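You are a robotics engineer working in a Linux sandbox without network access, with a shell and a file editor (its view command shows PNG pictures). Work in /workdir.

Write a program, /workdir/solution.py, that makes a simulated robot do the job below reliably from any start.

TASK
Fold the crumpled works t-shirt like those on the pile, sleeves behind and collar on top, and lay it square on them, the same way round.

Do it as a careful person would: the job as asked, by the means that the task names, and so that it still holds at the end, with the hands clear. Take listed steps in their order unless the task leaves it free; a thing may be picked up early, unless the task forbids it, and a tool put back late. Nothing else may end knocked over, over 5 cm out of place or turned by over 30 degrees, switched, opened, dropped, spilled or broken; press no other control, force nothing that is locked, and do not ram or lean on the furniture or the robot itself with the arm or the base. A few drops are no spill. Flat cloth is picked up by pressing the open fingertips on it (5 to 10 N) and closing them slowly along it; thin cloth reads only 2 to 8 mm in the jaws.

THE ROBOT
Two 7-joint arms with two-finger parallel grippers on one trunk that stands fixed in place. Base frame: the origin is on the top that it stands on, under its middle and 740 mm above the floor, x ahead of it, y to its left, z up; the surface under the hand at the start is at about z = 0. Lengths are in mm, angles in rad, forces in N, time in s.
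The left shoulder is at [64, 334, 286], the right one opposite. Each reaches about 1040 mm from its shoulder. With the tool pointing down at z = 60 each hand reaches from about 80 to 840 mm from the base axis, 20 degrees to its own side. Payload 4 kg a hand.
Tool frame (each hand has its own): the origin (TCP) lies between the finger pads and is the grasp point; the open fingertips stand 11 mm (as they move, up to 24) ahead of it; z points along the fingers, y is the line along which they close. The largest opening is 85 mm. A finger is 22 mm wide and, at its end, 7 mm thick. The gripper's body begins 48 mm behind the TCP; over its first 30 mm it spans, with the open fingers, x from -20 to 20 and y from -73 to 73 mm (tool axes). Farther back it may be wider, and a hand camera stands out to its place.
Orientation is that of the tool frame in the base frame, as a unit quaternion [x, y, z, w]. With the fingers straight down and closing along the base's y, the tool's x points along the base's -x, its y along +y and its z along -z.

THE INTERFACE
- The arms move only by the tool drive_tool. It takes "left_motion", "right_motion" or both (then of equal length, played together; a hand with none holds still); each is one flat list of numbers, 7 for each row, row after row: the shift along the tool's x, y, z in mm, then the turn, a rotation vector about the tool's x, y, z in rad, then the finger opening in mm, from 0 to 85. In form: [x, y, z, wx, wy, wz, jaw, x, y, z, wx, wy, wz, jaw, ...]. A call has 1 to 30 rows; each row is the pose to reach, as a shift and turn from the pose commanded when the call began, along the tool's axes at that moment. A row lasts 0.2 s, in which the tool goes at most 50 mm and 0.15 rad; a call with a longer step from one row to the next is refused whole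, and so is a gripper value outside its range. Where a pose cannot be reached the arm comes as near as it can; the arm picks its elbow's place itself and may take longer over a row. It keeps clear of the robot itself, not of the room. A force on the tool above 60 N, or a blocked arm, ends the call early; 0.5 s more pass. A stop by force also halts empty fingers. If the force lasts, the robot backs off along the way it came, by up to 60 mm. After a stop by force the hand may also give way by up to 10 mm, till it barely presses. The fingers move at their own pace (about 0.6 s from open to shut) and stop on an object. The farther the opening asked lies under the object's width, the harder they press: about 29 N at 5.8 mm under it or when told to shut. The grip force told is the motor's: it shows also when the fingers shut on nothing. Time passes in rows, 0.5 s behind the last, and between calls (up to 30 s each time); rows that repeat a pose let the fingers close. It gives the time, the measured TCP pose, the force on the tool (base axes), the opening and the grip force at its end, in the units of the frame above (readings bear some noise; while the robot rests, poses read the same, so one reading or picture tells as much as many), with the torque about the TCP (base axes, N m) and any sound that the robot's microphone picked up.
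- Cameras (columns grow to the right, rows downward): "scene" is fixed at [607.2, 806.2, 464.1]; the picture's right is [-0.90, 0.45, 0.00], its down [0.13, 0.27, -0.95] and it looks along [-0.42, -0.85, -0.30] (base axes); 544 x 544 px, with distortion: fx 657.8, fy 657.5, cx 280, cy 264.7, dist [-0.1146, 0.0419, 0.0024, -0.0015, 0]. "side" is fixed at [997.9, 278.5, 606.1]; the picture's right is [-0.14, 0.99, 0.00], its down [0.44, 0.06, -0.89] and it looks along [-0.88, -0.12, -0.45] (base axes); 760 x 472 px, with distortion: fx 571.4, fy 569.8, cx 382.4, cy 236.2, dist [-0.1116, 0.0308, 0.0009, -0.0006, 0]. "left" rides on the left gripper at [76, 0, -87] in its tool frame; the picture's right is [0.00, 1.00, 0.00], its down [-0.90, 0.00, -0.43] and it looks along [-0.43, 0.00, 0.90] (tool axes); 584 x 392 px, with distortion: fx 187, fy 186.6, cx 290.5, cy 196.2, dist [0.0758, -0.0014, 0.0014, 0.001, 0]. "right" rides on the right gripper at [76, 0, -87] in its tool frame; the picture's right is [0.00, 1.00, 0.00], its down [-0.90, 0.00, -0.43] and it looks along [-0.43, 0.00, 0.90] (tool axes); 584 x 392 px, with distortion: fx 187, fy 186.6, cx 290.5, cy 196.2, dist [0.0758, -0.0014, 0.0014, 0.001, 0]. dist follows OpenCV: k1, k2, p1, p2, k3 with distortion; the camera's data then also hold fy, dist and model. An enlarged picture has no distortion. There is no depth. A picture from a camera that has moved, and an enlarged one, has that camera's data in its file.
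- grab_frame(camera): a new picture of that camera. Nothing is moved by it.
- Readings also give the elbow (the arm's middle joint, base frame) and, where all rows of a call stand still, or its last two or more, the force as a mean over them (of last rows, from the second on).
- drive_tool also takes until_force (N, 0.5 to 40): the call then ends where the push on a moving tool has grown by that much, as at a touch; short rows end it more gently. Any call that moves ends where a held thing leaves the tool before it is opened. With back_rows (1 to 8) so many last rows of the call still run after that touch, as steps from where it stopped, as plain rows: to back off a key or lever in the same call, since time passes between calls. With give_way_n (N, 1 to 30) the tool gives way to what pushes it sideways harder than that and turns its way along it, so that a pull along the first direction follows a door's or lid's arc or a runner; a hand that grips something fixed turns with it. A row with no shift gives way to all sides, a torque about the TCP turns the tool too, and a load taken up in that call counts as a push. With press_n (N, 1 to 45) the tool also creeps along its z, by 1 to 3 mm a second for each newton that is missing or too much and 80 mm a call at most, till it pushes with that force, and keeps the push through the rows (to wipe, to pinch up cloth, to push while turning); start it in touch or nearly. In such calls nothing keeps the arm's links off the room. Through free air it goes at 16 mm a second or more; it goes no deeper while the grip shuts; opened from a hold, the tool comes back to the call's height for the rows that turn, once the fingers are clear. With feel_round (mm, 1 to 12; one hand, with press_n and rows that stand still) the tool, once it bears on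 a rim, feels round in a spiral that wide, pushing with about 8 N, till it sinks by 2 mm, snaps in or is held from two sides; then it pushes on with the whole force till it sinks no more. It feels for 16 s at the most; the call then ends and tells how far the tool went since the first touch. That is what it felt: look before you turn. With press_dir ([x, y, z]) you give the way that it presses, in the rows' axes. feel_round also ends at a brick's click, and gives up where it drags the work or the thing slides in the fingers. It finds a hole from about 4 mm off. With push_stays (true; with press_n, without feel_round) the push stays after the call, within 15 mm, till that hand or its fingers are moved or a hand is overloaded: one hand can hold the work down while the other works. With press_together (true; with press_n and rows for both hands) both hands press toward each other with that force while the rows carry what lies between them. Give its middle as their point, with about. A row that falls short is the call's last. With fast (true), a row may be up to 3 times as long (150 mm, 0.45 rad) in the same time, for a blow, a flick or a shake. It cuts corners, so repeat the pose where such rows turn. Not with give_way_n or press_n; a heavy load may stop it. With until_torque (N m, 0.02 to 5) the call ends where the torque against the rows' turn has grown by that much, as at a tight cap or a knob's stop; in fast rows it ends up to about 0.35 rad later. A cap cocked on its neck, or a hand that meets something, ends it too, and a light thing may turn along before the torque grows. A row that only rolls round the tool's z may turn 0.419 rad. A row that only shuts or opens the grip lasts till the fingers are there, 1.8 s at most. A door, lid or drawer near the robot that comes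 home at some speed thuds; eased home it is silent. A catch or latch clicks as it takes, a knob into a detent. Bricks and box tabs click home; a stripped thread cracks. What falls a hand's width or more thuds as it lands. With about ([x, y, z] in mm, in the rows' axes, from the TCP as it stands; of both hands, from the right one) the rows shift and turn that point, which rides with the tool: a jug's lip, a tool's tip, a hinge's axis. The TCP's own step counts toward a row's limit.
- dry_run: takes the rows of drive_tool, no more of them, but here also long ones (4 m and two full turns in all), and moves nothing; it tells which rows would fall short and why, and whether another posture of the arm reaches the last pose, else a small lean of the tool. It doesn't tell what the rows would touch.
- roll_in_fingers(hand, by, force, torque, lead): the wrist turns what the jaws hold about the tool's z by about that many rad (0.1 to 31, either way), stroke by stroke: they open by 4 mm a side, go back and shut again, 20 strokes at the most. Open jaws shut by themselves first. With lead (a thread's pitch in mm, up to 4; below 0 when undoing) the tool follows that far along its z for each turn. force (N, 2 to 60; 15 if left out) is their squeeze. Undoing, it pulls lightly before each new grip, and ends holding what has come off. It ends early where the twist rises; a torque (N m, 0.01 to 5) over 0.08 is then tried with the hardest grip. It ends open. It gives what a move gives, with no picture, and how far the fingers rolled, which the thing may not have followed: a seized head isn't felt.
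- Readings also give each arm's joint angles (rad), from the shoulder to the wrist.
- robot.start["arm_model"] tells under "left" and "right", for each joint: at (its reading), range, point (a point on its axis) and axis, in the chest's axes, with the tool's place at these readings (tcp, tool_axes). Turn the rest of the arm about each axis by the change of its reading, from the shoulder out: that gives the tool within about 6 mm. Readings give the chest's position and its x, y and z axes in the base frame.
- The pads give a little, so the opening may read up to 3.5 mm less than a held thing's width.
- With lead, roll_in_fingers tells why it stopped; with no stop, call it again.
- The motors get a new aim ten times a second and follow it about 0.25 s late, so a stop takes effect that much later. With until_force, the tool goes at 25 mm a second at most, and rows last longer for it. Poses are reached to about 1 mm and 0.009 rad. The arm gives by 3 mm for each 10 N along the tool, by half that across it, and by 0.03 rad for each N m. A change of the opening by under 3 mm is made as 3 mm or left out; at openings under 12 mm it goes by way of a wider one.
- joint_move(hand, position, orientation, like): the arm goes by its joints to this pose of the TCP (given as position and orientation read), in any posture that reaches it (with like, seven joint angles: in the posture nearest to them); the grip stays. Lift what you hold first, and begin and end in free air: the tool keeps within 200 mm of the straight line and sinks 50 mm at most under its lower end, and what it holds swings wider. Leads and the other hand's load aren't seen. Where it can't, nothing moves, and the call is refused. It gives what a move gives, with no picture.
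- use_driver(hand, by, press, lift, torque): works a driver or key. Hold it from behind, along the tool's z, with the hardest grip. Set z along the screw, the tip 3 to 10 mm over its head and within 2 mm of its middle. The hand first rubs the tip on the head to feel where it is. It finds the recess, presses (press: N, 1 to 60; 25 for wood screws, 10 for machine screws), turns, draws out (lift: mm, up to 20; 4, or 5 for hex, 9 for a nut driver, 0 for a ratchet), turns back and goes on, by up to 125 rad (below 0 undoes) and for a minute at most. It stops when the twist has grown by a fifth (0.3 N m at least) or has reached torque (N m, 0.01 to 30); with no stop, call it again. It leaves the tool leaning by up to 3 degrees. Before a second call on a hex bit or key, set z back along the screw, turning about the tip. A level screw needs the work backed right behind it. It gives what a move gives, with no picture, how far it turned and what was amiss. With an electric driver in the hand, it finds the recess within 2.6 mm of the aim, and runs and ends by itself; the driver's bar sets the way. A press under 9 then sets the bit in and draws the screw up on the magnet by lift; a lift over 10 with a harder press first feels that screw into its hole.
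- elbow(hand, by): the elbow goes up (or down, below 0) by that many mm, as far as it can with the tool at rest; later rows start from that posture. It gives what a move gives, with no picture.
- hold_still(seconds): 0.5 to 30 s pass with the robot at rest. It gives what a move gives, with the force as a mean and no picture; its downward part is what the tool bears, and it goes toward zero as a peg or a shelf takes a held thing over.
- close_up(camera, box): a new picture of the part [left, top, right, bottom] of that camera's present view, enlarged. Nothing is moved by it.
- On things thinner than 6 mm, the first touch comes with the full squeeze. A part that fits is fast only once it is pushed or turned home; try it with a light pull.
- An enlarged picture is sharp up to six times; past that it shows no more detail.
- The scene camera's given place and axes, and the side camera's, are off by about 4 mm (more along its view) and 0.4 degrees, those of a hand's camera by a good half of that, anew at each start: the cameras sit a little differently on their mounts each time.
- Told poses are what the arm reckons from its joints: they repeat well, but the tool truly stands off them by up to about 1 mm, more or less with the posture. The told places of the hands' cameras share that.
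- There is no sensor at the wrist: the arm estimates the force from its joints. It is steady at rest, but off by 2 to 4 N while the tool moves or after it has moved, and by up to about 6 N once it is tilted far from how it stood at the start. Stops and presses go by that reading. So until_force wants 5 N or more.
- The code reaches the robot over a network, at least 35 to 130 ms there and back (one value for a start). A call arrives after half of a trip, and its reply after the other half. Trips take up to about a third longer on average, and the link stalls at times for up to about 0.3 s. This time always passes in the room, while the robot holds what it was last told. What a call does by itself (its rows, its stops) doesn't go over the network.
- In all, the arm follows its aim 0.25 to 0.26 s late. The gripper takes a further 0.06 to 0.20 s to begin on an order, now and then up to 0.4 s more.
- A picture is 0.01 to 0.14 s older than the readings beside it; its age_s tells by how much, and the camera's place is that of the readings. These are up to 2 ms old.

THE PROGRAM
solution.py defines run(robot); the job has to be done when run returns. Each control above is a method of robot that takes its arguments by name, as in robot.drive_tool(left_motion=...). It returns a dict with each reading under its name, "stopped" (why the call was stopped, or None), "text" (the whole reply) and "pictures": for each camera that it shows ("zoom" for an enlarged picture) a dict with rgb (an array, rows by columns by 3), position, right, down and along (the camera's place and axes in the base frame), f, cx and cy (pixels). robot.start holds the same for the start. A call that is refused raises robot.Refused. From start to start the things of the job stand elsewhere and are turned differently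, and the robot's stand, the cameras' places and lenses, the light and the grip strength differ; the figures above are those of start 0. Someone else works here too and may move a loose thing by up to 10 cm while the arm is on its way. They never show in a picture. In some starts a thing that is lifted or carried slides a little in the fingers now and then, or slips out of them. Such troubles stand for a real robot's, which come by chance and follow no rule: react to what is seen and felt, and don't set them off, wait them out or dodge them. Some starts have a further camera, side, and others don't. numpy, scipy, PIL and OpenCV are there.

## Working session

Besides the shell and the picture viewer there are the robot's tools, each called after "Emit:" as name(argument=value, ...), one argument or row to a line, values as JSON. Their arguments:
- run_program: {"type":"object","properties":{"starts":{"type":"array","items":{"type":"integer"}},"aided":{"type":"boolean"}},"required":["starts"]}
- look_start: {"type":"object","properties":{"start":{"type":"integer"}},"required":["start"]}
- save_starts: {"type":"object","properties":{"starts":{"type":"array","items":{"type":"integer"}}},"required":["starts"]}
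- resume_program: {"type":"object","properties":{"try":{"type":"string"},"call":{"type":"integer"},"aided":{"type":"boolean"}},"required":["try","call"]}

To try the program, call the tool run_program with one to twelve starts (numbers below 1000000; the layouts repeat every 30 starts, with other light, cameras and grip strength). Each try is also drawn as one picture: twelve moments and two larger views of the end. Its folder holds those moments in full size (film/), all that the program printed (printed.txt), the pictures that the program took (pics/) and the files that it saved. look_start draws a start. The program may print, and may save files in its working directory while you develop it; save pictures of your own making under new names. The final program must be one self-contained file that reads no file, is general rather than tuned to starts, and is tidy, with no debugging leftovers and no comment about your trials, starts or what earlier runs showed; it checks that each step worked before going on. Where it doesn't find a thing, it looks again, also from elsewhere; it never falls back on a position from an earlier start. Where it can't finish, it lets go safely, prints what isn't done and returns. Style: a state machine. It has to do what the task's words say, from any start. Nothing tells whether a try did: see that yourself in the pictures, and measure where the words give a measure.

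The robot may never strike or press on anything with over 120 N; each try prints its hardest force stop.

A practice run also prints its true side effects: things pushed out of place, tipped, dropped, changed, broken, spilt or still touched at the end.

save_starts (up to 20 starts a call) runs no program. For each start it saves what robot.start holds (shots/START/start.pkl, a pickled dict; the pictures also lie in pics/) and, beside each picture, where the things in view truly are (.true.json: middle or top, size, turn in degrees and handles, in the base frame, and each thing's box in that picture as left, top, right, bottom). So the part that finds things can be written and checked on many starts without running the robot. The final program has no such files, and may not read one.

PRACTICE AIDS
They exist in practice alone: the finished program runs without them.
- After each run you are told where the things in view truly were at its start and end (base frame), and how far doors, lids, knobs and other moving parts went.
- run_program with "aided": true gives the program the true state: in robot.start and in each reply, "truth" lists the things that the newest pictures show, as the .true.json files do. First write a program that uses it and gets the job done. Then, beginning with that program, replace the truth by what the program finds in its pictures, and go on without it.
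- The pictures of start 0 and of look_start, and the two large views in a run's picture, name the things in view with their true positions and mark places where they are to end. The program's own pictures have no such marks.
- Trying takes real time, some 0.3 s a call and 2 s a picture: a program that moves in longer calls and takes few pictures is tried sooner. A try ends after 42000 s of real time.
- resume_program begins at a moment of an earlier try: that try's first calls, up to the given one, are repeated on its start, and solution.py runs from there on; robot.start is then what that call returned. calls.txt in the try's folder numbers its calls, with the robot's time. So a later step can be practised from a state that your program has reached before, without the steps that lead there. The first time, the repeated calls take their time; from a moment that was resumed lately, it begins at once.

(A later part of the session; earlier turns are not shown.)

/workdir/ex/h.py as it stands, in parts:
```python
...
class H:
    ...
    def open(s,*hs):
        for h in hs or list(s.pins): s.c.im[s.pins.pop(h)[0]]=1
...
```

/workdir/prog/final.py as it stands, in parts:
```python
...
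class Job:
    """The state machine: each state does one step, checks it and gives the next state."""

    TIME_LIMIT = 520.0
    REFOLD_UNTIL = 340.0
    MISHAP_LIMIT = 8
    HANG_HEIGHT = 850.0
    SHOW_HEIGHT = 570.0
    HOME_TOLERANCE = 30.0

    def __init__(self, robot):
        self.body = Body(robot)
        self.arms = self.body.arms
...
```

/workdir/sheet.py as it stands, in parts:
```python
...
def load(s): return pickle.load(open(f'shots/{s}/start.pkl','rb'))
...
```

```bash
cd /workdir && ls shots | sort -n | tr '\n' ' '; for s in 10 20 29 0; do ls shots/$s/pics | tr '\n' ' '; python3 - <<E
import json,glob
for f in sorted(glob.glob('shots/$s/pics/*.true.json')):
    d=json.load(open(f))
    print('$s',f.split('/')[-1],json.dumps(d)[:600])
E
done 2>&1 | cut -c1-700; cat tj.py; cat runs/019_start522500/printed.txt; nproc
```

```text
0 1 2 3 4 5 6 7 8 9 10 11 12 13 14 15 16 17 18 19 20 21 22 23 24 25 26 27 28 29 30 31 32 33 34 35 36 37 38 39 40 41 42 43 44 45 46 47 48 49 55 58 70 74 76 85 88 100 104 106 115 118 130 134 136 166 000_left.json 000_left.png 000_left.true.json 000_right.json 000_right.png 000_right.true.json 000_scene.json 000_scene.png 000_scene.true.json 000_side.json 000_side.png 000_side.true.json 10 000_left.true.json {"time_s": 0.0, "things": [{"name": "works t-shirt", "centre": [153.0, -135.0, 45.0], "corners": [[136.0, -26.0, 1.0], [-6.0, -117.0, 2.0], [139.0, -281.0, 1.0], [256.0, -136.0, 90.0]], "top_z": 133.0, "own_corners": [[160.0, -125.0, 55.0], [71.0, -110.0, 1.0], [139.0, -113.0, 1.0], [102.0, -251.0, 1.0]], "lies_open": 0.13, "neck": [133.0, -169.0, 4.0], "box": [172, -5, 250, 14]}, {"name": "folded works t-shirt", "centre": [127.0, -576.0, 29.0], "size": [286.0, 372.0, 20.0], "yaw": -
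10 000_right.true.json {"time_s": 0.0, "things": [{"name": "works t-shirt", "centre": [153.0, -135.0, 45.0], "corners": [[136.0, -26.0, 1.0], [-6.0, -117.0, 2.0], [139.0, -281.0, 1.0], [256.0, -136.0, 90.0]], "top_z": 133.0, "own_corners": [[160.0, -125.0, 55.0], [71.0, -110.0, 1.0], [139.0, -113.0, 1.0], [102.0, -251.0, 1.0]], "lies_open": 0.13, "neck": [133.0, -169.0, 4.0], "box": [596, -29, 628, 7]}, {"name": "folded works t-shirt", "centre": [127.0, -576.0, 29.0], "size": [286.0, 372.0, 20.0], "yaw": -89.0, "tilt": 0, "foot_top_z": [20.0, 39.0], "box": [226, -8, 441, 83]}, {"name": "folded works t-shirt", "centr
10 000_scene.true.json {"time_s": 0.0, "things": [{"name": "works t-shirt", "centre": [153.0, -135.0, 45.0], "corners": [[136.0, -26.0, 1.0], [-6.0, -117.0, 2.0], [139.0, -281.0, 1.0], [256.0, -136.0, 90.0]], "top_z": 133.0, "own_corners": [[160.0, -125.0, 55.0], [71.0, -110.0, 1.0], [139.0, -113.0, 1.0], [102.0, -251.0, 1.0]], "lies_open": 0.13, "neck": [133.0, -169.0, 4.0], "box": [194, 292, 293, 393]}, {"name": "folded works t-shirt", "centre": [127.0, -576.0, 29.0], "size": [286.0, 372.0, 20.0], "yaw": -89.0, "tilt": 0, "foot_top_z": [20.0, 39.0], "box": [369, 337, 547, 461]}, {"name": "folded works t-shirt", "c
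10 000_side.true.json {"time_s": 0.0, "things": [{"name": "works t-shirt", "centre": [153.0, -135.0, 45.0], "corners": [[136.0, -26.0, 1.0], [-6.0, -117.0, 2.0], [139.0, -281.0, 1.0], [256.0, -136.0, 90.0]], "top_z": 133.0, "own_corners": [[160.0, -125.0, 55.0], [71.0, -110.0, 1.0], [139.0, -113.0, 1.0], [102.0, -251.0, 1.0]], "lies_open": 0.13, "neck": [133.0, -169.0, 4.0], "box": [239, 284, 356, 404]}, {"name": "folded works t-shirt", "centre": [127.0, -576.0, 29.0], "size": [286.0, 372.0, 20.0], "yaw": -89.0, "tilt": 0, "foot_top_z": [20.0, 39.0], "box": [84, 402, 209, 482]}, {"name": "folded works t-shirt", "ce
000_left.json 000_left.png 000_left.true.json 000_right.json 000_right.png 000_right.true.json 000_scene.json 000_scene.png 000_scene.true.json 000_side.json 000_side.png 000_side.true.json 20 000_left.true.json {"time_s": 0.0, "things": [{"name": "works t-shirt", "centre": [125.0, 127.0, 45.0], "corners": [[181.0, 32.0, 1.0], [279.0, 169.0, 2.0], [83.0, 268.0, 1.0], [29.0, 90.0, 90.0]], "top_z": 133.0, "own_corners": [[122.0, 115.0, 55.0], [211.0, 134.0, 1.0], [146.0, 111.0, 1.0], [129.0, 253.0, 1.0]], "lies_open": 0.13, "neck": [131.0, 165.0, 4.0], "box": [-7, -23, 85, 18]}]}
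20 000_right.true.json {"time_s": 0.0, "things": [{"name": "works t-shirt", "centre": [125.0, 127.0, 45.0], "corners": [[181.0, 32.0, 1.0], [279.0, 169.0, 2.0], [83.0, 268.0, 1.0], [29.0, 90.0, 90.0]], "top_z": 133.0, "own_corners": [[122.0, 115.0, 55.0], [211.0, 134.0, 1.0], [146.0, 111.0, 1.0], [129.0, 253.0, 1.0]], "lies_open": 0.13, "neck": [131.0, 165.0, 4.0], "box": [289, -7, 430, 92]}]}
20 000_scene.true.json {"time_s": 0.0, "things": [{"name": "works t-shirt", "centre": [125.0, 127.0, 45.0], "corners": [[181.0, 32.0, 1.0], [279.0, 169.0, 2.0], [83.0, 268.0, 1.0], [29.0, 90.0, 90.0]], "top_z": 133.0, "own_corners": [[122.0, 115.0, 55.0], [211.0, 134.0, 1.0], [146.0, 111.0, 1.0], [129.0, 253.0, 1.0]], "lies_open": 0.13, "neck": [131.0, 165.0, 4.0], "box": [189, 301, 312, 386]}]}
20 000_side.true.json {"time_s": 0.0, "things": [{"name": "works t-shirt", "centre": [125.0, 127.0, 45.0], "corners": [[181.0, 32.0, 1.0], [279.0, 169.0, 2.0], [83.0, 268.0, 1.0], [29.0, 90.0, 90.0]], "top_z": 133.0, "own_corners": [[122.0, 115.0, 55.0], [211.0, 134.0, 1.0], [146.0, 111.0, 1.0], [129.0, 253.0, 1.0]], "lies_open": 0.13, "neck": [131.0, 165.0, 4.0], "box": [378, 217, 460, 349]}]}
000_left.json 000_left.png 000_left.true.json 000_right.json 000_right.png 000_right.true.json 000_scene.json 000_scene.png 000_scene.true.json 000_side.json 000_side.png 000_side.true.json 29 000_left.true.json {"time_s": 0.0, "things": [{"name": "works t-shirt", "centre": [144.0, 125.0, 45.0], "corners": [[89.0, 30.0, 1.0], [256.0, 10.0, 2.0], [247.0, 229.0, 1.0], [65.0, 191.0, 90.0]], "top_z": 133.0, "own_corners": [[133.0, 121.0, 55.0], [192.0, 53.0, 1.0], [141.0, 99.0, 1.0], [257.0, 182.0, 1.0]], "lies_open": 0.13, "neck": [181.0, 138.0, 4.0], "box": [-45, -28, 151, 80]}, {"name": "folded works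 t-shirt", "centre": [123.0, 626.0, 29.0], "size": [286.0, 372.0, 20.0], "yaw": 91.0, "tilt": 
29 000_right.true.json {"time_s": 0.0, "things": [{"name": "works t-shirt", "centre": [144.0, 125.0, 45.0], "corners": [[89.0, 30.0, 1.0], [256.0, 10.0, 2.0], [247.0, 229.0, 1.0], [65.0, 191.0, 90.0]], "top_z": 133.0, "own_corners": [[133.0, 121.0, 55.0], [192.0, 53.0, 1.0], [141.0, 99.0, 1.0], [257.0, 182.0, 1.0]], "lies_open": 0.13, "neck": [181.0, 138.0, 4.0], "box": [261, -9, 452, 92]}, {"name": "folded works t-shirt", "centre": [123.0, 626.0, 29.0], "size": [286.0, 372.0, 20.0], "yaw": 91.0, "tilt": 0, "foot_top_z": [20.0, 39.0]}]}
29 000_scene.true.json {"time_s": 0.0, "things": [{"name": "works t-shirt", "centre": [144.0, 125.0, 45.0], "corners": [[89.0, 30.0, 1.0], [256.0, 10.0, 2.0], [247.0, 229.0, 1.0], [65.0, 191.0, 90.0]], "top_z": 133.0, "own_corners": [[133.0, 121.0, 55.0], [192.0, 53.0, 1.0], [141.0, 99.0, 1.0], [257.0, 182.0, 1.0]], "lies_open": 0.13, "neck": [181.0, 138.0, 4.0], "box": [123, 301, 270, 426]}, {"name": "folded works t-shirt", "centre": [123.0, 626.0, 29.0], "size": [286.0, 372.0, 20.0], "yaw": 91.0, "tilt": 0, "foot_top_z": [20.0, 39.0], "box": [404, 336, 567, 465]}]}
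29 000_side.true.json {"time_s": 0.0, "things": [{"name": "works t-shirt", "centre": [144.0, 125.0, 45.0], "corners": [[89.0, 30.0, 1.0], [256.0, 10.0, 2.0], [247.0, 229.0, 1.0], [65.0, 191.0, 90.0]], "top_z": 133.0, "own_corners": [[133.0, 121.0, 55.0], [192.0, 53.0, 1.0], [141.0, 99.0, 1.0], [257.0, 182.0, 1.0]], "lies_open": 0.13, "neck": [181.0, 138.0, 4.0], "box": [396, 263, 476, 350]}, {"name": "folded works t-shirt", "centre": [123.0, 626.0, 29.0], "size": [286.0, 372.0, 20.0], "yaw": 91.0, "tilt": 0, "foot_top_z": [20.0, 39.0], "box": [131, 338, 324, 484]}]}
000_left.json 000_left.png 000_left.true.json 000_right.json 000_right.png 000_right.true.json 000_scene.json 000_scene.png 000_scene.true.json 000_side.json 000_side.png 000_side.true.json 0 000_left.true.json {"time_s": 0.0, "things": [{"name": "works t-shirt", "centre": [305.0, 158.0, 45.0], "corners": [[231.0, 76.0, 1.0], [390.0, 23.0, 2.0], [427.0, 239.0, 1.0], [241.0, 239.0, 90.0]], "top_z": 133.0, "own_corners": [[293.0, 157.0, 55.0], [337.0, 78.0, 2.0], [296.0, 133.0, 1.0], [427.0, 190.0, 1.0]], "lies_open": 0.13, "neck": [343.0, 163.0, 4.0], "box": [-45, -28, 220, 127]}, {"name": "folded works t-shirt", "centre": [600.0, 426.0, 29.0], "size": [286.0, 372.0, 20.0], "yaw": 46.0, "tilt
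0 000_right.true.json {"time_s": 0.0, "things": [{"name": "works t-shirt", "centre": [305.0, 158.0, 45.0], "corners": [[231.0, 76.0, 1.0], [390.0, 23.0, 2.0], [427.0, 239.0, 1.0], [241.0, 239.0, 90.0]], "top_z": 133.0, "own_corners": [[293.0, 157.0, 55.0], [337.0, 78.0, 2.0], [296.0, 133.0, 1.0], [427.0, 190.0, 1.0]], "lies_open": 0.13, "neck": [343.0, 163.0, 4.0], "box": [312, -18, 544, 178]}, {"name": "folded works t-shirt", "centre": [600.0, 426.0, 29.0], "size": [286.0, 372.0, 20.0], "yaw": 46.0, "tilt": 0, "foot_top_z": [20.0, 39.0], "box": [400, 163, 616, 307]}, {"name": "folded works t-shirt", "centre": [592
0 000_scene.true.json {"time_s": 0.0, "things": [{"name": "works t-shirt", "centre": [305.0, 158.0, 45.0], "corners": [[231.0, 76.0, 1.0], [390.0, 23.0, 2.0], [427.0, 239.0, 1.0], [241.0, 239.0, 90.0]], "top_z": 133.0, "own_corners": [[293.0, 157.0, 55.0], [337.0, 78.0, 2.0], [296.0, 133.0, 1.0], [427.0, 190.0, 1.0]], "lies_open": 0.13, "neck": [343.0, 163.0, 4.0], "box": [152, 338, 345, 517]}, {"name": "folded works t-shirt", "centre": [600.0, 426.0, 29.0], "size": [286.0, 372.0, 20.0], "yaw": 46.0, "tilt": 0, "foot_top_z": [20.0, 39.0], "box": [-3, 532, 48, 548]}, {"name": "folded works t-shirt", "centre": [592.0
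0 000_side.true.json {"time_s": 0.0, "things": [{"name": "works t-shirt", "centre": [305.0, 158.0, 45.0], "corners": [[231.0, 76.0, 1.0], [390.0, 23.0, 2.0], [427.0, 239.0, 1.0], [241.0, 239.0, 90.0]], "top_z": 133.0, "own_corners": [[293.0, 157.0, 55.0], [337.0, 78.0, 2.0], [296.0, 133.0, 1.0], [427.0, 190.0, 1.0]], "lies_open": 0.13, "neck": [343.0, 163.0, 4.0], "box": [267, 284, 438, 444]}, {"name": "folded works t-shirt", "centre": [600.0, 426.0, 29.0], "size": [286.0, 372.0, 20.0], "yaw": 46.0, "tilt": 0, "foot_top_z": [20.0, 39.0], "box": [472, 423, 639, 484]}, {"name": "folded works t-shirt", "centre": [592
import sys,runpy,numpy as np,sheet
np.set_printoptions(precision=2,suppress=True,linewidth=200)
G=runpy.run_path('prog/final.py'); globals().update({k:v for k,v in G.items() if not k.startswith('__')})
sys.path.insert(0,'sim'); from mock import PILE
class R:
    Refused=Exception
def mkjob(start,station=True):
    r=R(); r.start=sheet.load(start); j=Job(r); x,y,a=PILE[start%30]; j.home=Pile(Site(vec(x,y,0),np.radians(a+1)),278,360,39)
    j.bench=Bench.__new__(Bench); j.bench.site=Site(vec(x,y,0),np.radians(a)); j.bench.front,j.bench.back=-227,523
    j.pile=j.home.shifted(0,0); j.body.holding=["left","right"]
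    if station and j.plan(): j.pile=j.station
    return j
Not done: the shirt is not folded and on the pile; no pile was found
2
```

View /workdir/runs/019_start522500/film.png

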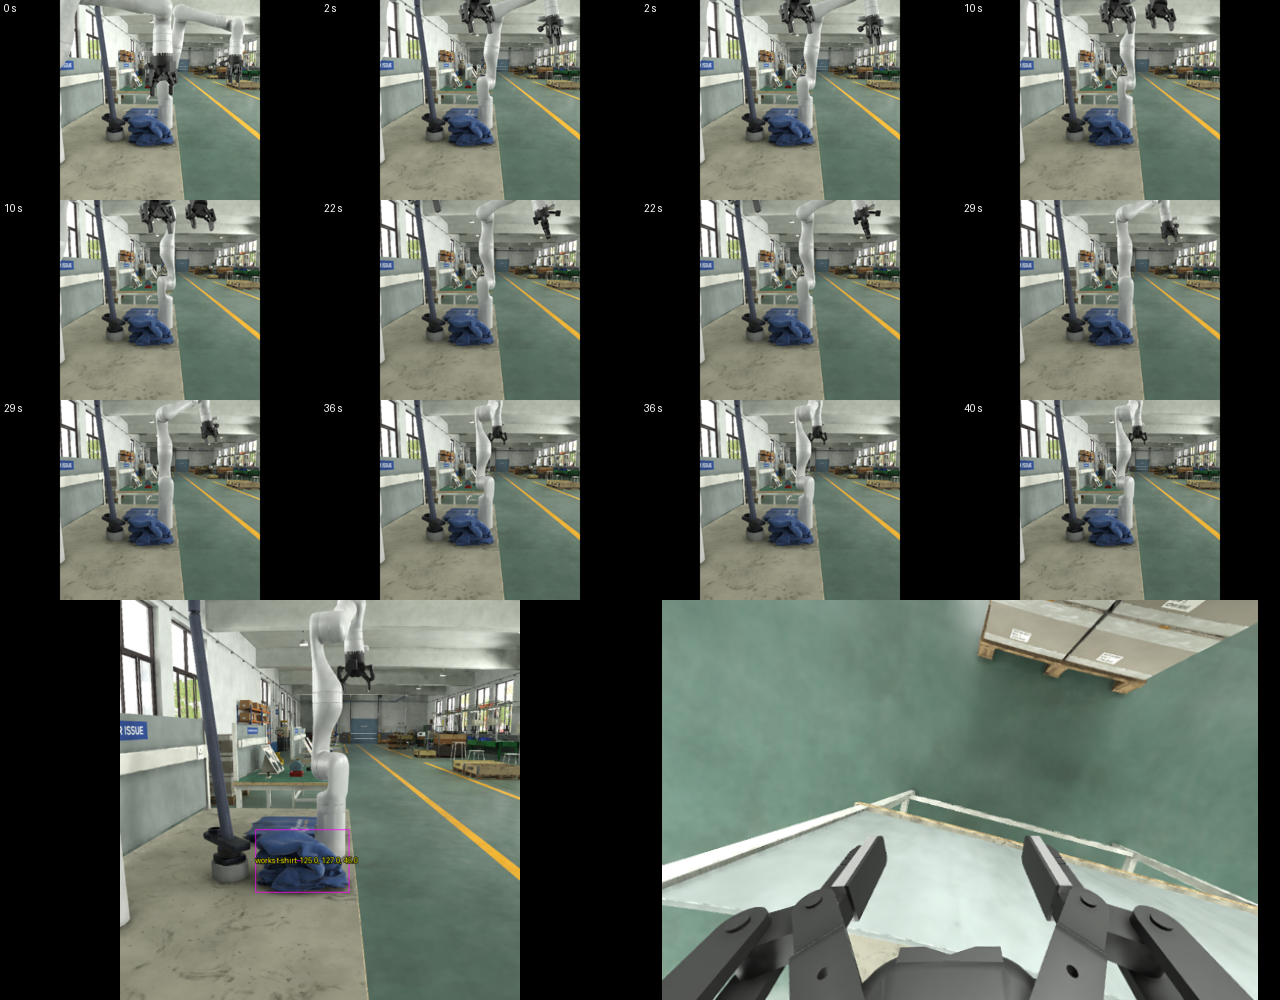

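```bash
cd /workdir && ./build.sh && cmp prog/final.py prog_020/final.py && sed -e 's/^    TIME_LIMIT = 520.0/    TIME_LIMIT = 300.0/' -e 's/^    REFOLD_UNTIL = 340.0/    REFOLD_UNTIL = 260.0/' prog/final.py > solution.py && diff prog/final.py solution.py; python3 -m py_compile solution.py && python3 - <<E
import random,os
tried={int(d.split('_start')[1]) for d in os.listdir('runs') if '_start' in d}|{int(d) for d in os.listdir('shots')}
r=random.SystemRandom(); s=[]
while len(s)<10:
    n=r.randrange(1000,1000000)
    if n not in tried and n not in s: s.append(n)
print(s,[n%30 for n in s])
E
```

```text
552,553c552,553
<     TIME_LIMIT = 520.0
<     REFOLD_UNTIL = 340.0
---
>     TIME_LIMIT = 300.0
>     REFOLD_UNTIL = 260.0
[406222, 781090, 970238, 168038, 137151, 280432, 972836, 295942, 174134, 442538] [22, 10, 8, 8, 21, 22, 26, 22, 14, 8]
```

Emit:
run_program(
  starts=[1013,1043,406222,781090,970238,168038,137151,280432,972836,295942,174134,442538],
  aided=false,
)

```text
start 1013: the program ran to its end; ended at 231 s after 99 calls; force stops 0; side effects: none; picture: runs/020_start1013/film.png
truly, at the start (base frame, mm): works t-shirt middle [207.0, -58.0, 45.0], its own corners (two of the hem, then the upper outer ends) [[196.0, -55.0, 55.0], [209.0, -144.0, 2.0], [190.0, -78.0, 1.0], [333.0, -70.0, 1.0]], the middle of its top edge [245.0, -66.0, 4.0], 13% lying open; folded works t-shirt middle [459.0, 285.0, 29.0], turned 46.0 degrees; folded works t-shirt middle [451.0, 302.0, 9.0], turned 44.0 degrees
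truly, at the end (base frame, mm): works t-shirt middle [483.0, 278.0, 53.0], its own corners (two of the hem, then the upper outer ends) [[374.0, 317.0, 55.0], [400.0, 388.0, 41.0], [448.0, 252.0, 40.0], [439.0, 370.0, 56.0]], the middle of its top edge [364.0, 412.0, 41.0], 28% lying open; folded works t-shirt middle [465.0, 285.0, 29.0], turned 49.0 degrees; folded works t-shirt middle [453.0, 295.0, 9.0], turned 47.0 degrees
The shirt lies folded on the pile.

start 1043: the program ran to its end; ended at 229 s after 98 calls; force stops 0; side effects: none; picture: runs/020_start1043/film.png
truly, at the start (base frame, mm): works t-shirt middle [207.0, -58.0, 45.0], its own corners (two of the hem, then the upper outer ends) [[196.0, -55.0, 55.0], [209.0, -144.0, 2.0], [190.0, -78.0, 1.0], [333.0, -70.0, 1.0]], the middle of its top edge [245.0, -66.0, 4.0], 13% lying open; folded works t-shirt middle [459.0, 285.0, 29.0], turned 46.0 degrees
truly, at the end (base frame, mm): works t-shirt middle [490.0, 272.0, 56.0], its own corners (two of the hem, then the upper outer ends) [[400.0, 323.0, 55.0], [411.0, 347.0, 41.0], [446.0, 278.0, 40.0], [453.0, 351.0, 47.0]], the middle of its top edge [337.0, 405.0, 41.0], 29% lying open; folded works t-shirt middle [464.0, 283.0, 29.0], turned 48.0 degrees; folded works t-shirt middle [451.0, 295.0, 9.0], turned 46.0 degrees
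The shirt lies folded on the pile.

start 406222: the program ran to its end; ended at 221 s after 98 calls; force stops 0; side effects: none; picture: runs/020_start406222/film.png
truly, at the start (base frame, mm): works t-shirt middle [399.0, 171.0, 45.0], its own corners (two of the hem, then the upper outer ends) [[388.0, 175.0, 55.0], [390.0, 85.0, 1.0], [379.0, 152.0, 1.0], [522.0, 142.0, 1.0]], the middle of its top edge [435.0, 157.0, 4.0], 13% lying open; folded works t-shirt middle [671.0, 497.0, 29.0], turned 46.0 degrees; folded works t-shirt middle [663.0, 514.0, 9.0], turned 44.0 degrees
truly, at the end (base frame, mm): works t-shirt middle [686.0, 485.0, 52.0], its own corners (two of the hem, then the upper outer ends) [[548.0, 535.0, 43.0], [618.0, 587.0, 40.0], [633.0, 479.0, 40.0], [668.0, 572.0, 51.0]], the middle of its top edge [547.0, 613.0, 41.0], 29% lying open; folded works t-shirt middle [673.0, 492.0, 29.0], turned 48.0 degrees
The shirt lies folded on the pile.

start 781090: the program ran to its end; ended at 376 s after 145 calls; force stops 0; side effects: none; picture: runs/020_start781090/film.png
truly, at the start (base frame, mm): works t-shirt middle [153.0, -135.0, 45.0], its own corners (two of the hem, then the upper outer ends) [[160.0, -125.0, 55.0], [71.0, -110.0, 1.0], [139.0, -113.0, 1.0], [102.0, -251.0, 1.0]], the middle of its top edge [133.0, -169.0, 4.0], 13% lying open; folded works t-shirt middle [127.0, -576.0, 29.0], turned -89.0 degrees; folded works t-shirt middle [145.0, -583.0, 9.0], turned -91.0 degrees
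truly, at the end (base frame, mm): works t-shirt middle [98.0, -576.0, 52.0], its own corners (two of the hem, then the upper outer ends) [[217.0, -530.0, 45.0], [207.0, -605.0, 41.0], [123.0, -566.0, 40.0], [196.0, -604.0, 51.0]], the middle of its top edge [278.0, -590.0, 41.0], 29% lying open; folded works t-shirt middle [128.0, -572.0, 29.0], turned -88.0 degrees; folded works t-shirt middle [140.0, -575.0, 9.0], turned -90.0 degrees
Not done: the folded shirt is creased

start 970238: the program ran to its end; ended at 200 s after 88 calls; force stops 0; side effects: none; picture: runs/020_start970238/film.png
truly, at the start (base frame, mm): works t-shirt middle [197.0, 36.0, 45.0], its own corners (two of the hem, then the upper outer ends) [[187.0, 43.0, 55.0], [170.0, -46.0, 2.0], [174.0, 22.0, 1.0], [311.0, -17.0, 1.0]], the middle of its top edge [230.0, 16.0, 4.0], 13% lying open; folded works t-shirt middle [530.0, 356.0, 29.0], turned 46.0 degrees
truly, at the end (base frame, mm): works t-shirt middle [547.0, 344.0, 51.0], its own corners (two of the hem, then the upper outer ends) [[424.0, 390.0, 49.0], [492.0, 463.0, 41.0], [486.0, 346.0, 40.0], [529.0, 431.0, 49.0]], the middle of its top edge [412.0, 469.0, 41.0], 29% lying open; folded works t-shirt middle [530.0, 356.0, 29.0], turned 46.0 degrees
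The shirt lies folded on the pile.

start 168038: the program ran to its end; ended at 206 s after 88 calls; force stops 0; side effects: none; picture: runs/020_start168038/film.png
truly, at the start (base frame, mm): works t-shirt middle [197.0, 36.0, 45.0], its own corners (two of the hem, then the upper outer ends) [[187.0, 43.0, 55.0], [170.0, -46.0, 2.0], [174.0, 22.0, 1.0], [311.0, -17.0, 1.0]], the middle of its top edge [230.0, 16.0, 4.0], 13% lying open; folded works t-shirt middle [530.0, 356.0, 29.0], turned 46.0 degrees; folded works t-shirt middle [522.0, 373.0, 9.0], turned 44.0 degrees
truly, at the end (base frame, mm): works t-shirt middle [549.0, 341.0, 52.0], its own corners (two of the hem, then the upper outer ends) [[436.0, 373.0, 53.0], [489.0, 430.0, 50.0], [489.0, 360.0, 40.0], [522.0, 425.0, 49.0]], the middle of its top edge [409.0, 475.0, 41.0], 30% lying open; folded works t-shirt middle [530.0, 355.0, 29.0], turned 46.0 degrees
The shirt lies folded on the pile.

start 137151: the program ran to its end; ended at 343 s after 153 calls; force stops 0; side effects: none; picture: runs/020_start137151/film.png
truly, at the start (base frame, mm): works t-shirt middle [244.0, 110.0, 45.0], its own corners (two of the hem, then the upper outer ends) [[232.0, 110.0, 55.0], [267.0, 27.0, 1.0], [233.0, 86.0, 1.0], [369.0, 128.0, 1.0]], the middle of its top edge [283.0, 111.0, 4.0], 13% lying open; folded works t-shirt middle [565.0, 391.0, 29.0], turned 46.0 degrees; folded works t-shirt middle [557.0, 408.0, 9.0], turned 44.0 degrees
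truly, at the end (base frame, mm): works t-shirt middle [291.0, 13.0, 29.0], its own corners (two of the hem, then the upper outer ends) [[354.0, 100.0, 45.0], [304.0, 90.0, 111.0], [233.0, 93.0, 1.0], [342.0, -145.0, 1.0]], the middle of its top edge [456.0, -83.0, -43.0], 21% lying open; folded works t-shirt middle [569.0, 385.0, 29.0], turned 47.0 degrees; folded works t-shirt middle [558.0, 398.0, 9.0], turned 45.0 degrees
To be folded again: the folded shirt is creased
Set back: the cloth slipped out of the fingers
Not done: the shirt is not folded and on the pile

start 280432: the program ran to its end; ended at 249 s after 101 calls; force stops 0; side effects: none; picture: runs/020_start280432/film.png
truly, at the start (base frame, mm): works t-shirt middle [399.0, 171.0, 45.0], its own corners (two of the hem, then the upper outer ends) [[388.0, 175.0, 55.0], [390.0, 85.0, 1.0], [379.0, 152.0, 1.0], [522.0, 142.0, 1.0]], the middle of its top edge [435.0, 157.0, 4.0], 13% lying open; folded works t-shirt middle [671.0, 497.0, 29.0], turned 46.0 degrees; folded works t-shirt middle [663.0, 514.0, 9.0], turned 44.0 degrees
truly, at the end (base frame, mm): works t-shirt middle [695.0, 480.0, 51.0], its own corners (two of the hem, then the upper outer ends) [[561.0, 540.0, 41.0], [631.0, 577.0, 41.0], [632.0, 485.0, 40.0], [695.0, 564.0, 49.0]], the middle of its top edge [561.0, 610.0, 41.0], 29% lying open; folded works t-shirt middle [675.0, 487.0, 29.0], turned 45.0 degrees; folded works t-shirt middle [660.0, 499.0, 9.0], turned 44.0 degrees
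The shirt lies folded on the pile.

start 972836: the program ran to its end; ended at 226 s after 100 calls; force stops 0; side effects: none; picture: runs/020_start972836/film.png
truly, at the start (base frame, mm): works t-shirt middle [197.0, -35.0, 45.0], its own corners (two of the hem, then the upper outer ends) [[186.0, -38.0, 55.0], [237.0, -112.0, 1.0], [191.0, -61.0, 1.0], [316.0, 8.0, 1.0]], the middle of its top edge [235.0, -27.0, 4.0], 13% lying open; folded works t-shirt middle [459.0, 285.0, 29.0], turned 46.0 degrees; folded works t-shirt middle [451.0, 302.0, 9.0], turned 44.0 degrees
truly, at the end (base frame, mm): works t-shirt middle [477.0, 275.0, 51.0], its own corners (two of the hem, then the upper outer ends) [[344.0, 310.0, 51.0], [408.0, 369.0, 41.0], [427.0, 266.0, 40.0], [448.0, 346.0, 60.0]], the middle of its top edge [335.0, 402.0, 41.0], 30% lying open; folded works t-shirt middle [461.0, 284.0, 29.0], turned 49.0 degrees; folded works t-shirt middle [448.0, 294.0, 9.0], turned 47.0 degrees
The shirt lies folded on the pile.

start 295942: the program ran to its end; ended at 224 s after 100 calls; force stops 0; side effects: none; picture: runs/020_start295942/film.png
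truly, at the start (base frame, mm): works t-shirt middle [399.0, 171.0, 45.0], its own corners (two of the hem, then the upper outer ends) [[388.0, 175.0, 55.0], [390.0, 85.0, 1.0], [379.0, 152.0, 1.0], [522.0, 142.0, 1.0]], the middle of its top edge [435.0, 157.0, 4.0], 13% lying open; folded works t-shirt middle [671.0, 497.0, 29.0], turned 46.0 degrees; folded works t-shirt middle [663.0, 514.0, 9.0], turned 44.0 degrees
truly, at the end (base frame, mm): works t-shirt middle [700.0, 483.0, 51.0], its own corners (two of the hem, then the upper outer ends) [[566.0, 539.0, 41.0], [636.0, 580.0, 41.0], [648.0, 474.0, 40.0], [682.0, 559.0, 49.0]], the middle of its top edge [571.0, 619.0, 41.0], 29% lying open; folded works t-shirt middle [677.0, 491.0, 29.0], turned 45.0 degrees; folded works t-shirt middle [661.0, 502.0, 9.0], turned 43.0 degrees
The shirt lies folded on the pile.

start 174134: the program ran to its end; ended at 308 s after 124 calls; force stops 0; side effects: none; picture: runs/020_start174134/film.png
truly, at the start (base frame, mm): works t-shirt middle [194.0, -187.0, 45.0], its own corners (two of the hem, then the upper outer ends) [[201.0, -177.0, 55.0], [113.0, -159.0, 2.0], [181.0, -164.0, 1.0], [139.0, -300.0, 1.0]], the middle of its top edge [173.0, -219.0, 4.0], 13% lying open; folded works t-shirt middle [177.0, -626.0, 29.0], turned -89.0 degrees; folded works t-shirt middle [195.0, -633.0, 9.0], turned -91.0 degrees
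truly, at the end (base frame, mm): works t-shirt middle [151.0, -625.0, 52.0], its own corners (two of the hem, then the upper outer ends) [[268.0, -606.0, 48.0], [276.0, -662.0, 42.0], [190.0, -571.0, 46.0], [213.0, -668.0, 51.0]], the middle of its top edge [335.0, -631.0, 41.0], 29% lying open; folded works t-shirt middle [178.0, -624.0, 29.0], turned -88.0 degrees; folded works t-shirt middle [190.0, -621.0, 9.0], turned -90.0 degrees
The shirt lies folded on the pile.

start 442538: the program ran to its end; ended at 387 s after 163 calls; force stops 0; side effects: none; picture: runs/020_start442538/film.png
truly, at the start (base frame, mm): works t-shirt middle [197.0, 36.0, 45.0], its own corners (two of the hem, then the upper outer ends) [[187.0, 43.0, 55.0], [170.0, -46.0, 2.0], [174.0, 22.0, 1.0], [311.0, -17.0, 1.0]], the middle of its top edge [230.0, 16.0, 4.0], 13% lying open; folded works t-shirt middle [530.0, 356.0, 29.0], turned 46.0 degrees; folded works t-shirt middle [522.0, 373.0, 9.0], turned 44.0 degrees
truly, at the end (base frame, mm): works t-shirt middle [550.0, 345.0, 52.0], its own corners (two of the hem, then the upper outer ends) [[408.0, 379.0, 45.0], [486.0, 422.0, 48.0], [508.0, 334.0, 40.0], [514.0, 433.0, 52.0]], the middle of its top edge [416.0, 482.0, 41.0], 29% lying open; folded works t-shirt middle [532.0, 358.0, 29.0], turned 46.0 degrees
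To be folded again: the folded shirt is creased
The shirt lies folded on the pile.
```

```bash
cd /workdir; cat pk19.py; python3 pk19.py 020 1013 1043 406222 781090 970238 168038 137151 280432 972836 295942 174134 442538
```

```text
import sys; from an import *
run=sys.argv[1]; ims=[]
for s in sys.argv[2:]:
    d=f'runs/{run}_start{s}'; fs=[f for f in sorted(glob.glob(d+'/pics/*.png')) if re.search('_(left|right)',f)]
    # the pile as first seen, then the last view from above of each run
    x,y,a=PILE[int(s)%30]; home=Pile(Site(vec(x,y,0),np.radians(a)),278,360,39)
    f=fs[-1]; v=rview(f); p=home.refit(v) or home
    im=ortho(dict(f=f,tr=None),p.site,(-200,200),(-235,235),60.,1.0,s); ims.append(im)
    ch=Map([v],p.site,(-240,240),(-280,280),height=60.); m=ch.largest(ndimage.binary_opening(ch.cloth,iterations=2))
    print(s,os.path.basename(f),'blue extent u %.0f..%.0f v %.0f..%.0f'%(ch.u[m].min(),ch.u[m].max(),ch.v[m].min(),ch.v[m].max()))
mont(ims,cols=5,w=380,h=446)
1013 124_left.png blue extent u -140..142 v -184..174
1043 121_left.png blue extent u -136..148 v -196..186
406222 123_left.png blue extent u -140..142 v -180..184
781090 177_right.png blue extent u -142..148 v -186..188
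970238 111_left.png blue extent u -142..146 v -182..184
168038 110_left.png blue extent u -140..144 v -192..192
137151 185_left.png blue extent u -128..134 v -166..166
280432 126_left.png blue extent u -142..142 v -182..186
972836 124_left.png blue extent u -140..146 v -182..190
295942 125_left.png blue extent u -144..142 v -182..186
174134 151_right.png blue extent u -136..140 v -182..184
442538 196_left.png blue extent u -136..142 v -184..186
```

View /workdir/v/a.png

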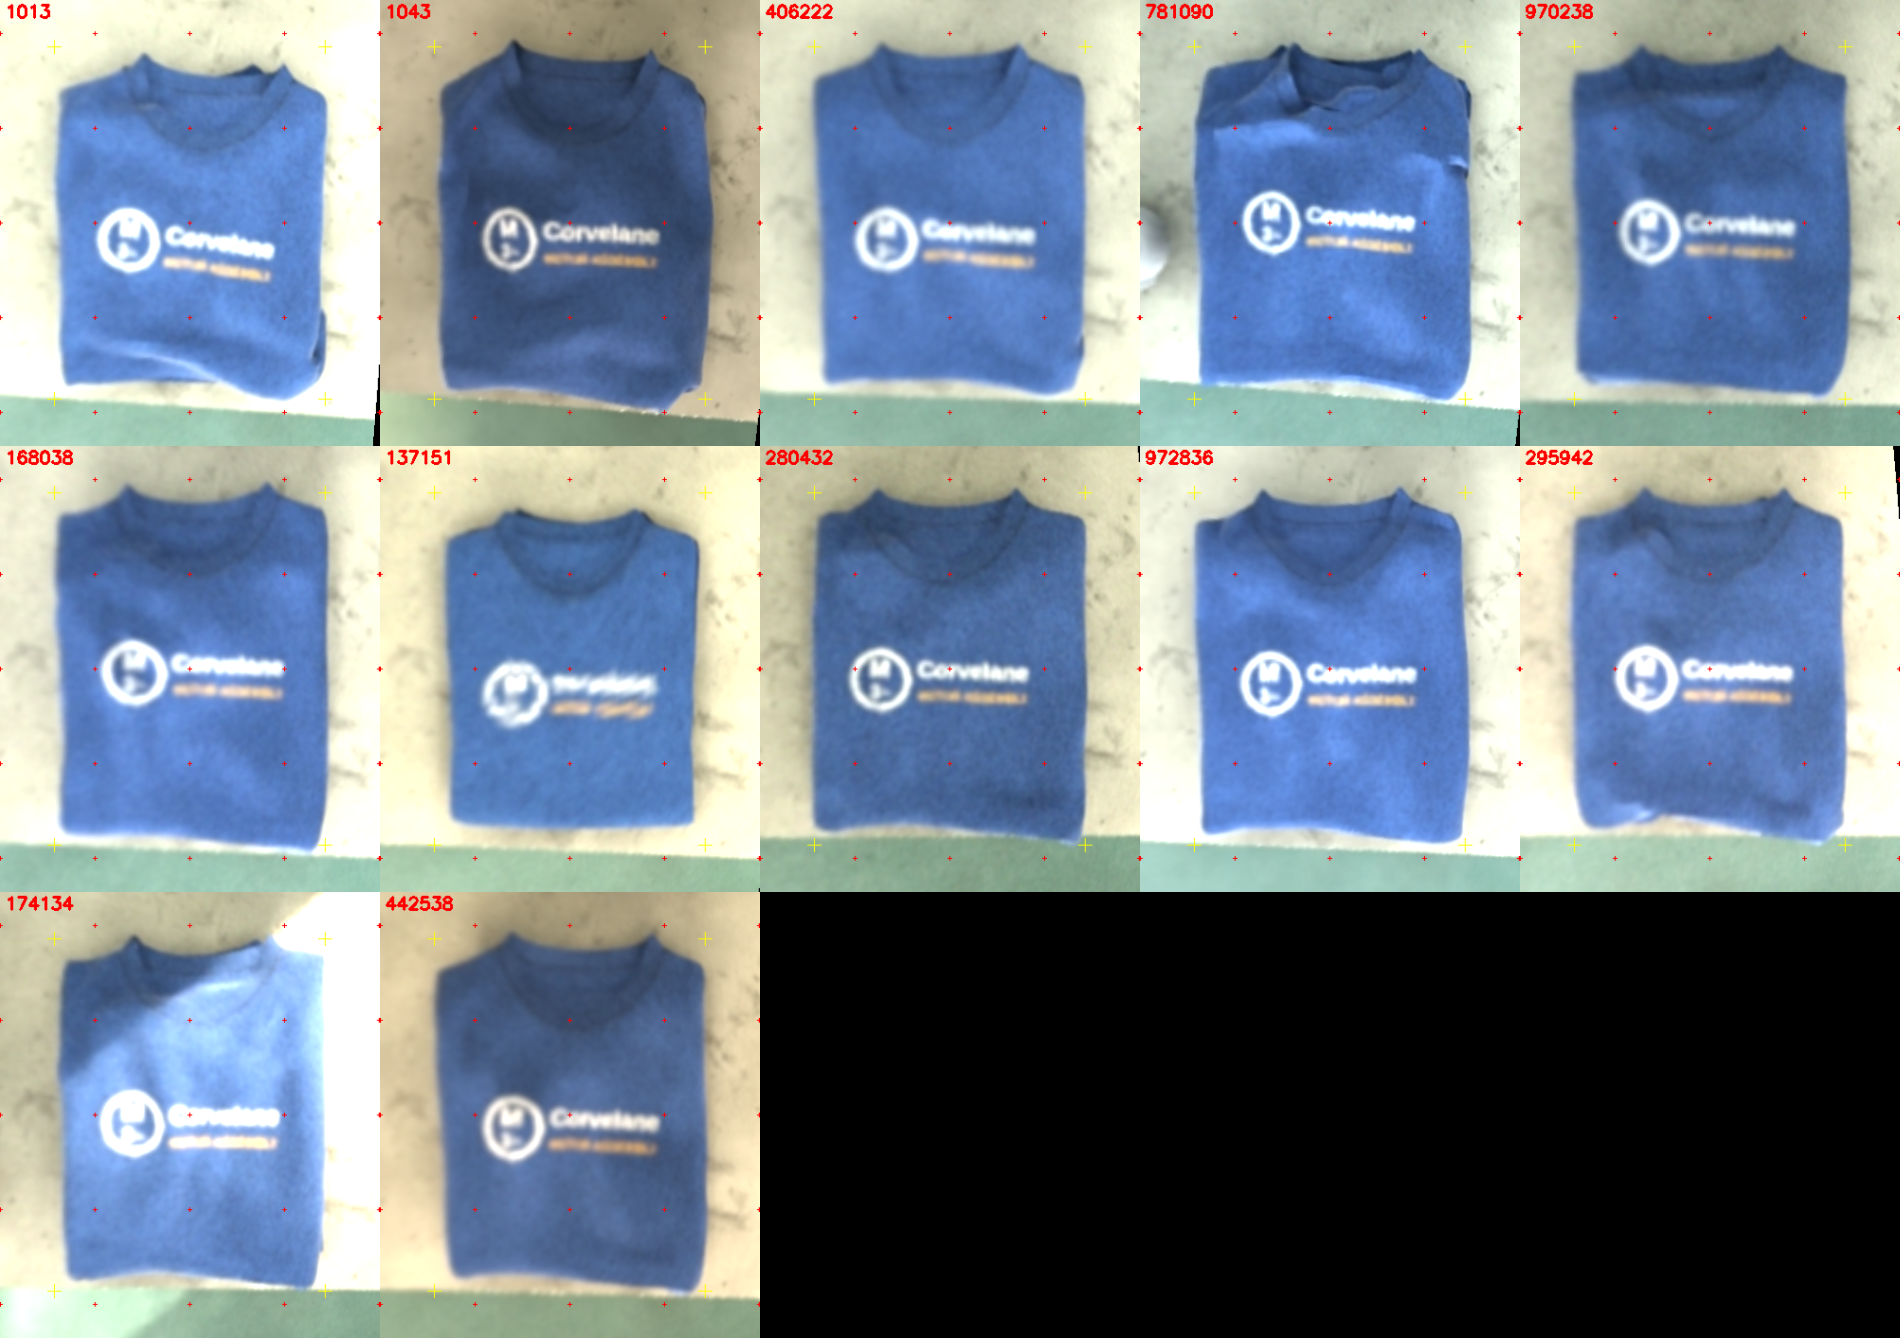

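```bash
cd /workdir && cat an.py; cat runs/020_start137151/printed.txt; cat runs/020_start442538/printed.txt; grep -n "def creases" -A22 prog/final.py
```

```text
"""analysis helpers for real runs"""
from rv import *
from mont import mont
import ast
def parse(run,s):
    """list of events: (state, kind, data)"""
    d=f'runs/{run}_start{s}'; L=open(d+'/log.txt').read().split('\n'); st=None; out=[]; t=0; n={}
    files=[f for f in sorted(glob.glob(d+'/pics/*.png')) if not os.path.basename(f).startswith('000')]; k=0
    for l in L:
        if l.startswith('== '): st=l.split()[1]; n[st]=n.get(st,0)+1
        m=re.search(r' t=([0-9.]+)',l)
        if m: t=float(m.group(1))
        m=re.match(r'\s+#(\d+) pic (\w+)(.*)',l)
        if m:
            f=files[k]; k+=1; tr=None
            nums=re.findall(r'-?\d+\.?\d*',m.group(3))
            if len(nums)>=17: v=np.array(nums,float); tr=dict(C=v[:12].reshape(4,3),neck=v[12:15],top=v[16],pile=v[17:20] if len(v)>=21 else None,yaw=v[20] if len(v)>=21 else None)
            out.append(dict(state=st,n=n[st],cam=m.group(2),f=f,t=t,tr=tr,call=int(m.group(1))))
    return out
def pilesite(ev,upto):
    p=[e['tr'] for e in ev[:upto+1] if e['tr'] and e['tr']['pile'] is not None][-1]
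    return Site(p['pile'],np.radians(p['yaw']))
def ortho(e,site,ur,vr,h,pitch=1.0,label='',more=(),grid=True,gain=1.5):
    ch=Map([rview(x['f']) for x in (e,*more)],site,ur,vr,pitch,h)
    im=np.clip(ch.rgb*gain,0,255).astype('u1')[::-1,:,::-1].copy(); P=lambda u,v:(int(round((u-ur[0])/pitch)),int(round((vr[1]-v)/pitch)))
    if grid:
        for u in range(-1000,1001,100):
            for v in range(-1000,1001,100): cv2.drawMarker(im,P(u,v),(0,0,255),0,5)
        for a in (-143,143):
            for b in (-186,186): cv2.drawMarker(im,P(a,b),(0,255,255),0,15)
    if e['tr']:
        for nm,p in zip(['H0','H1','S2','S3','N'],[*e['tr']['C'],e['tr']['neck']]): cv2.circle(im,P(*site.of(p)),3,(0,255,0),-1); cv2.putText(im,nm,P(*site.of(p)),0,.45,(0,255,0))
    cv2.putText(im,label,(5,18),0,.6,(0,0,255),2); return im
def blocks(run,s):
    txt=open(f'runs/{run}_start{s}/log.txt').read(); return [(b.split()[0],b.split('\n')) for b in txt.split('== ')[1:]]
def nums(l): return np.array(re.findall(r'-?\d+\.?\d*(?:e-?\d+)?',l),float)
def tips(l): return {h:np.array(ast.literal_eval(m.group(1)),float) for h in 'lr' for m in [re.search(r'\| '+h+r' (\[.*?\])',l)] if m}
def truth_of(l):
    m=re.match(r'\s+#(\d+) pic (\w+)(.*)',l)
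    if m and len(nums(m.group(3)))>=17: v=nums(m.group(3)); return np.vstack([v[:12].reshape(4,3),v[12:15]])
def tipviews(run,starts,state,gain=1.5,half=160):
    ims=[]
    for s in starts:
        ev=parse(run,s); L=open(f'runs/{run}_start{s}/log.txt').read().split('\n')
        for i,l in enumerate(L):
            if l.startswith('  outmost'):
                c=[int(m.group(1)) for x in L[:i] for m in [re.match(r'\s+#(\d+) pic',x)] if m][-1]; e=[e for e in ev if e['call']==c][0]
                if e['state']!=state or e['cam'] not in HANDS: continue
                v=nums(l.split('>,')[1]); way,tip,inw=v[:3],v[3:6],v[6:9]; site=Site(tip,bearing(way)-PI/2)
                im=ortho(e,site,(-half,half),(-half*1.4,half*.6),4.,1.0,f"{s}.{e['n']}",grid=False,gain=gain)
                P=lambda p:(int(site.of(p)[0]+half),int(half*.6-site.of(p)[1])); cv2.circle(im,P(tip),3,(0,0,255),-1); cv2.circle(im,P(tip+20*inw),8,(0,255,255),1); ims.append(im)
    return ims
To be folded again: the folded shirt is creased
Set back: the cloth slipped out of the fingers
Not done: the shirt is not folded and on the pile
To be folded again: the folded shirt is creased
The shirt lies folded on the pile.
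387:    def creases(self, mask):
388-        """How much darker than their surroundings the darkest lines within the mask are."""
389-        brightness = np.log(self.rgb[..., 2] + 8)
390-        return np.percentile((cv2.GaussianBlur(brightness, (0, 0), 6) - cv2.GaussianBlur(brightness, (0, 0), 1.2))[mask], 99)
391-
392-    def outmost(self, mask, way):
393-        """The middle of the mask's end in that direction, and the way from there into the cloth."""
394-        points = self.points[mask]
395-        reach = points @ way
396-        end = points[reach > reach.max() - 5].mean(0)
397-        return at_height(end, 0), unit(at_height(points[length(points - end) < 55].mean(0) - end - way, 0))
398-
399-
400-class Pile:
401-    """The folded shirts: a rectangle with sloping shoulders and a collar."""
402-
403-    def __init__(self, site, width=280.0, long=362.0, top=38.0):
404-        self.site, self.width, self.long, self.top = site, width, long, top
405-
406-    def outside(self, points):
407-        """How far points lie outside the pile's rectangle; below 0 inside it."""
408-        u, v = self.site.of(points)
409-        u, v = np.abs(u) - self.width / 2, np.abs(v) - self.long / 2
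```

```bash
cd /workdir && cp prog/final.py solution.py && cat s19.py rv.py; for s in 137151 442538 781090 1013; do echo "== $s"; ls runs/020_start$s/pics | grep png | tr '\n' ' ' | sed 's/.png//g'; echo; done; head -30 runs/020_start137151/calls.txt
```

```text
import sys; from an import *
d='runs/019_start249983/pics/'; x,y,a=PILE[23]; pile=Pile(Site(vec(x,y,0),np.radians(a+1)),278,360,39); site=pile.site.shifted(0,-171); ims=[]
for fs in (('083_right','084_left'),('135_right','136_left')):
    vs=[rview(d+f+'.png') for f in fs]
    ch=Map(vs,site,(-380,380),(0,560)); sh=ch.largest(ch.cloth,100000); v=ch.v[:,0]
    print(fs,'area',ch.cloth.sum()*4, None if sh is None else sh.sum()*4)
    if sh is not None:
      for side in (-1,1):
        outward=side*ch.u; edge=np.where(~sh&(outward>100),outward,380).min(1); waist=np.median(edge[np.abs(v-260)<30])
        print(' waist',waist,'top',np.median(np.where(sh,ch.v,0).max(0)[np.abs(outward[0]-170)<40]),'pit',min(v[(v>270)&(edge>waist+45)],default=0))
    ims.append(ortho(dict(f=d+fs[0]+'.png',tr=None),pile.site,(-400,400),(-260,480),25.,1.6,fs[0],more=[dict(f=d+fs[1]+'.png')]))
ims.append(ortho(dict(f=d+'146_left.png',tr=None),pile.site,(-500,280),(-260,240),20.,1.3,'146'))
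ims+= [cv2.imread(d+f+'.png') for f in ('061_scene','076_scene','115_scene','129_scene','083_right','084_left')]
mont(ims,cols=3,w=560,h=460)
"""real views from run folders"""
import json,cv2,glob,os,re,numpy as np
from tj import *
class FB:
    jaw={'left':85,'right':85}
    def rods(self): return (np.zeros((0,3)),np.zeros((0,3)),np.zeros(0))
def rpic(f):
    f=f.replace('.png',''); p=json.load(open(f+'.json')); p['rgb']=cv2.imread(f+'.png')[...,::-1].copy(); return p
def rview(f,body=None):
    cam=re.search(r'_(left|right|scene|side|zoom)',os.path.basename(f)).group(1)
    return View(rpic(f),body or FB(),cam)
== 137151
000_left 000_right 000_scene 000_side 002_scene 003_side 006_left 008_left 011_right 013_right 016_left 023_left 029_right 030_left 031_scene 032_side 034_right 042_left 050_left 053_left 060_left 070_scene 077_left 085_scene 092_right 093_left 104_left 118_left 130_right 131_left 132_scene 133_side 135_right 142_left 148_left 158_right 165_right 172_scene 185_left 
== 442538
000_left 000_right 000_scene 000_side 002_scene 003_side 006_left 008_left 011_right 013_right 016_left 023_left 029_right 030_left 031_scene 032_side 034_right 042_left 046_left 053_left 061_scene 068_left 076_scene 083_right 084_left 096_left 109_left 119_left 123_left 129_left 140_right 145_right 153_scene 159_left 166_scene 173_right 174_left 185_left 196_left 
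== 781090
000_left 000_right 000_scene 000_side 002_scene 003_side 006_left 008_left 011_right 013_right 015_right 022_right 028_left 029_right 030_scene 031_side 033_left 044_right 056_right 064_right 068_right 074_right 082_scene 089_right 096_scene 102_right 108_right 115_scene 125_left 126_right 139_right 155_right 162_right 169_right 177_right 
== 1013
000_left 000_right 000_scene 000_side 002_scene 003_side 006_left 008_left 011_right 013_right 016_left 023_left 034_left 037_right 038_left 039_scene 040_side 042_right 050_left 054_left 060_left 069_scene 076_left 084_scene 092_right 093_left 104_left 117_left 124_left 
1 1.4 s drive_tool
2 1.5 s grab_frame
3 1.6 s grab_frame
4 10.4 s joint_move
5 10.5 s grab_frame
6 13.8 s joint_move
7 13.8 s grab_frame
8 21.4 s joint_move
9 21.5 s grab_frame
10 24.3 s joint_move
11 24.4 s grab_frame
12 27.1 s drive_tool
13 27.2 s grab_frame
14 32.3 s drive_tool
15 35.9 s drive_tool
16 37.7 s drive_tool
17 40.6 s drive_tool
18 40.7 s grab_frame
19 46.5 s joint_move
20 48.5 s joint_move
21 52.9 s drive_tool
22 52.9 s grab_frame
23 53.1 s grab_frame
24 53.1 s grab_frame
25 53.2 s grab_frame
26 57.1 s drive_tool
27 57.2 s grab_frame
28 59.2 s drive_tool
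29 61.0 s drive_tool
30 62.8 s drive_tool
```

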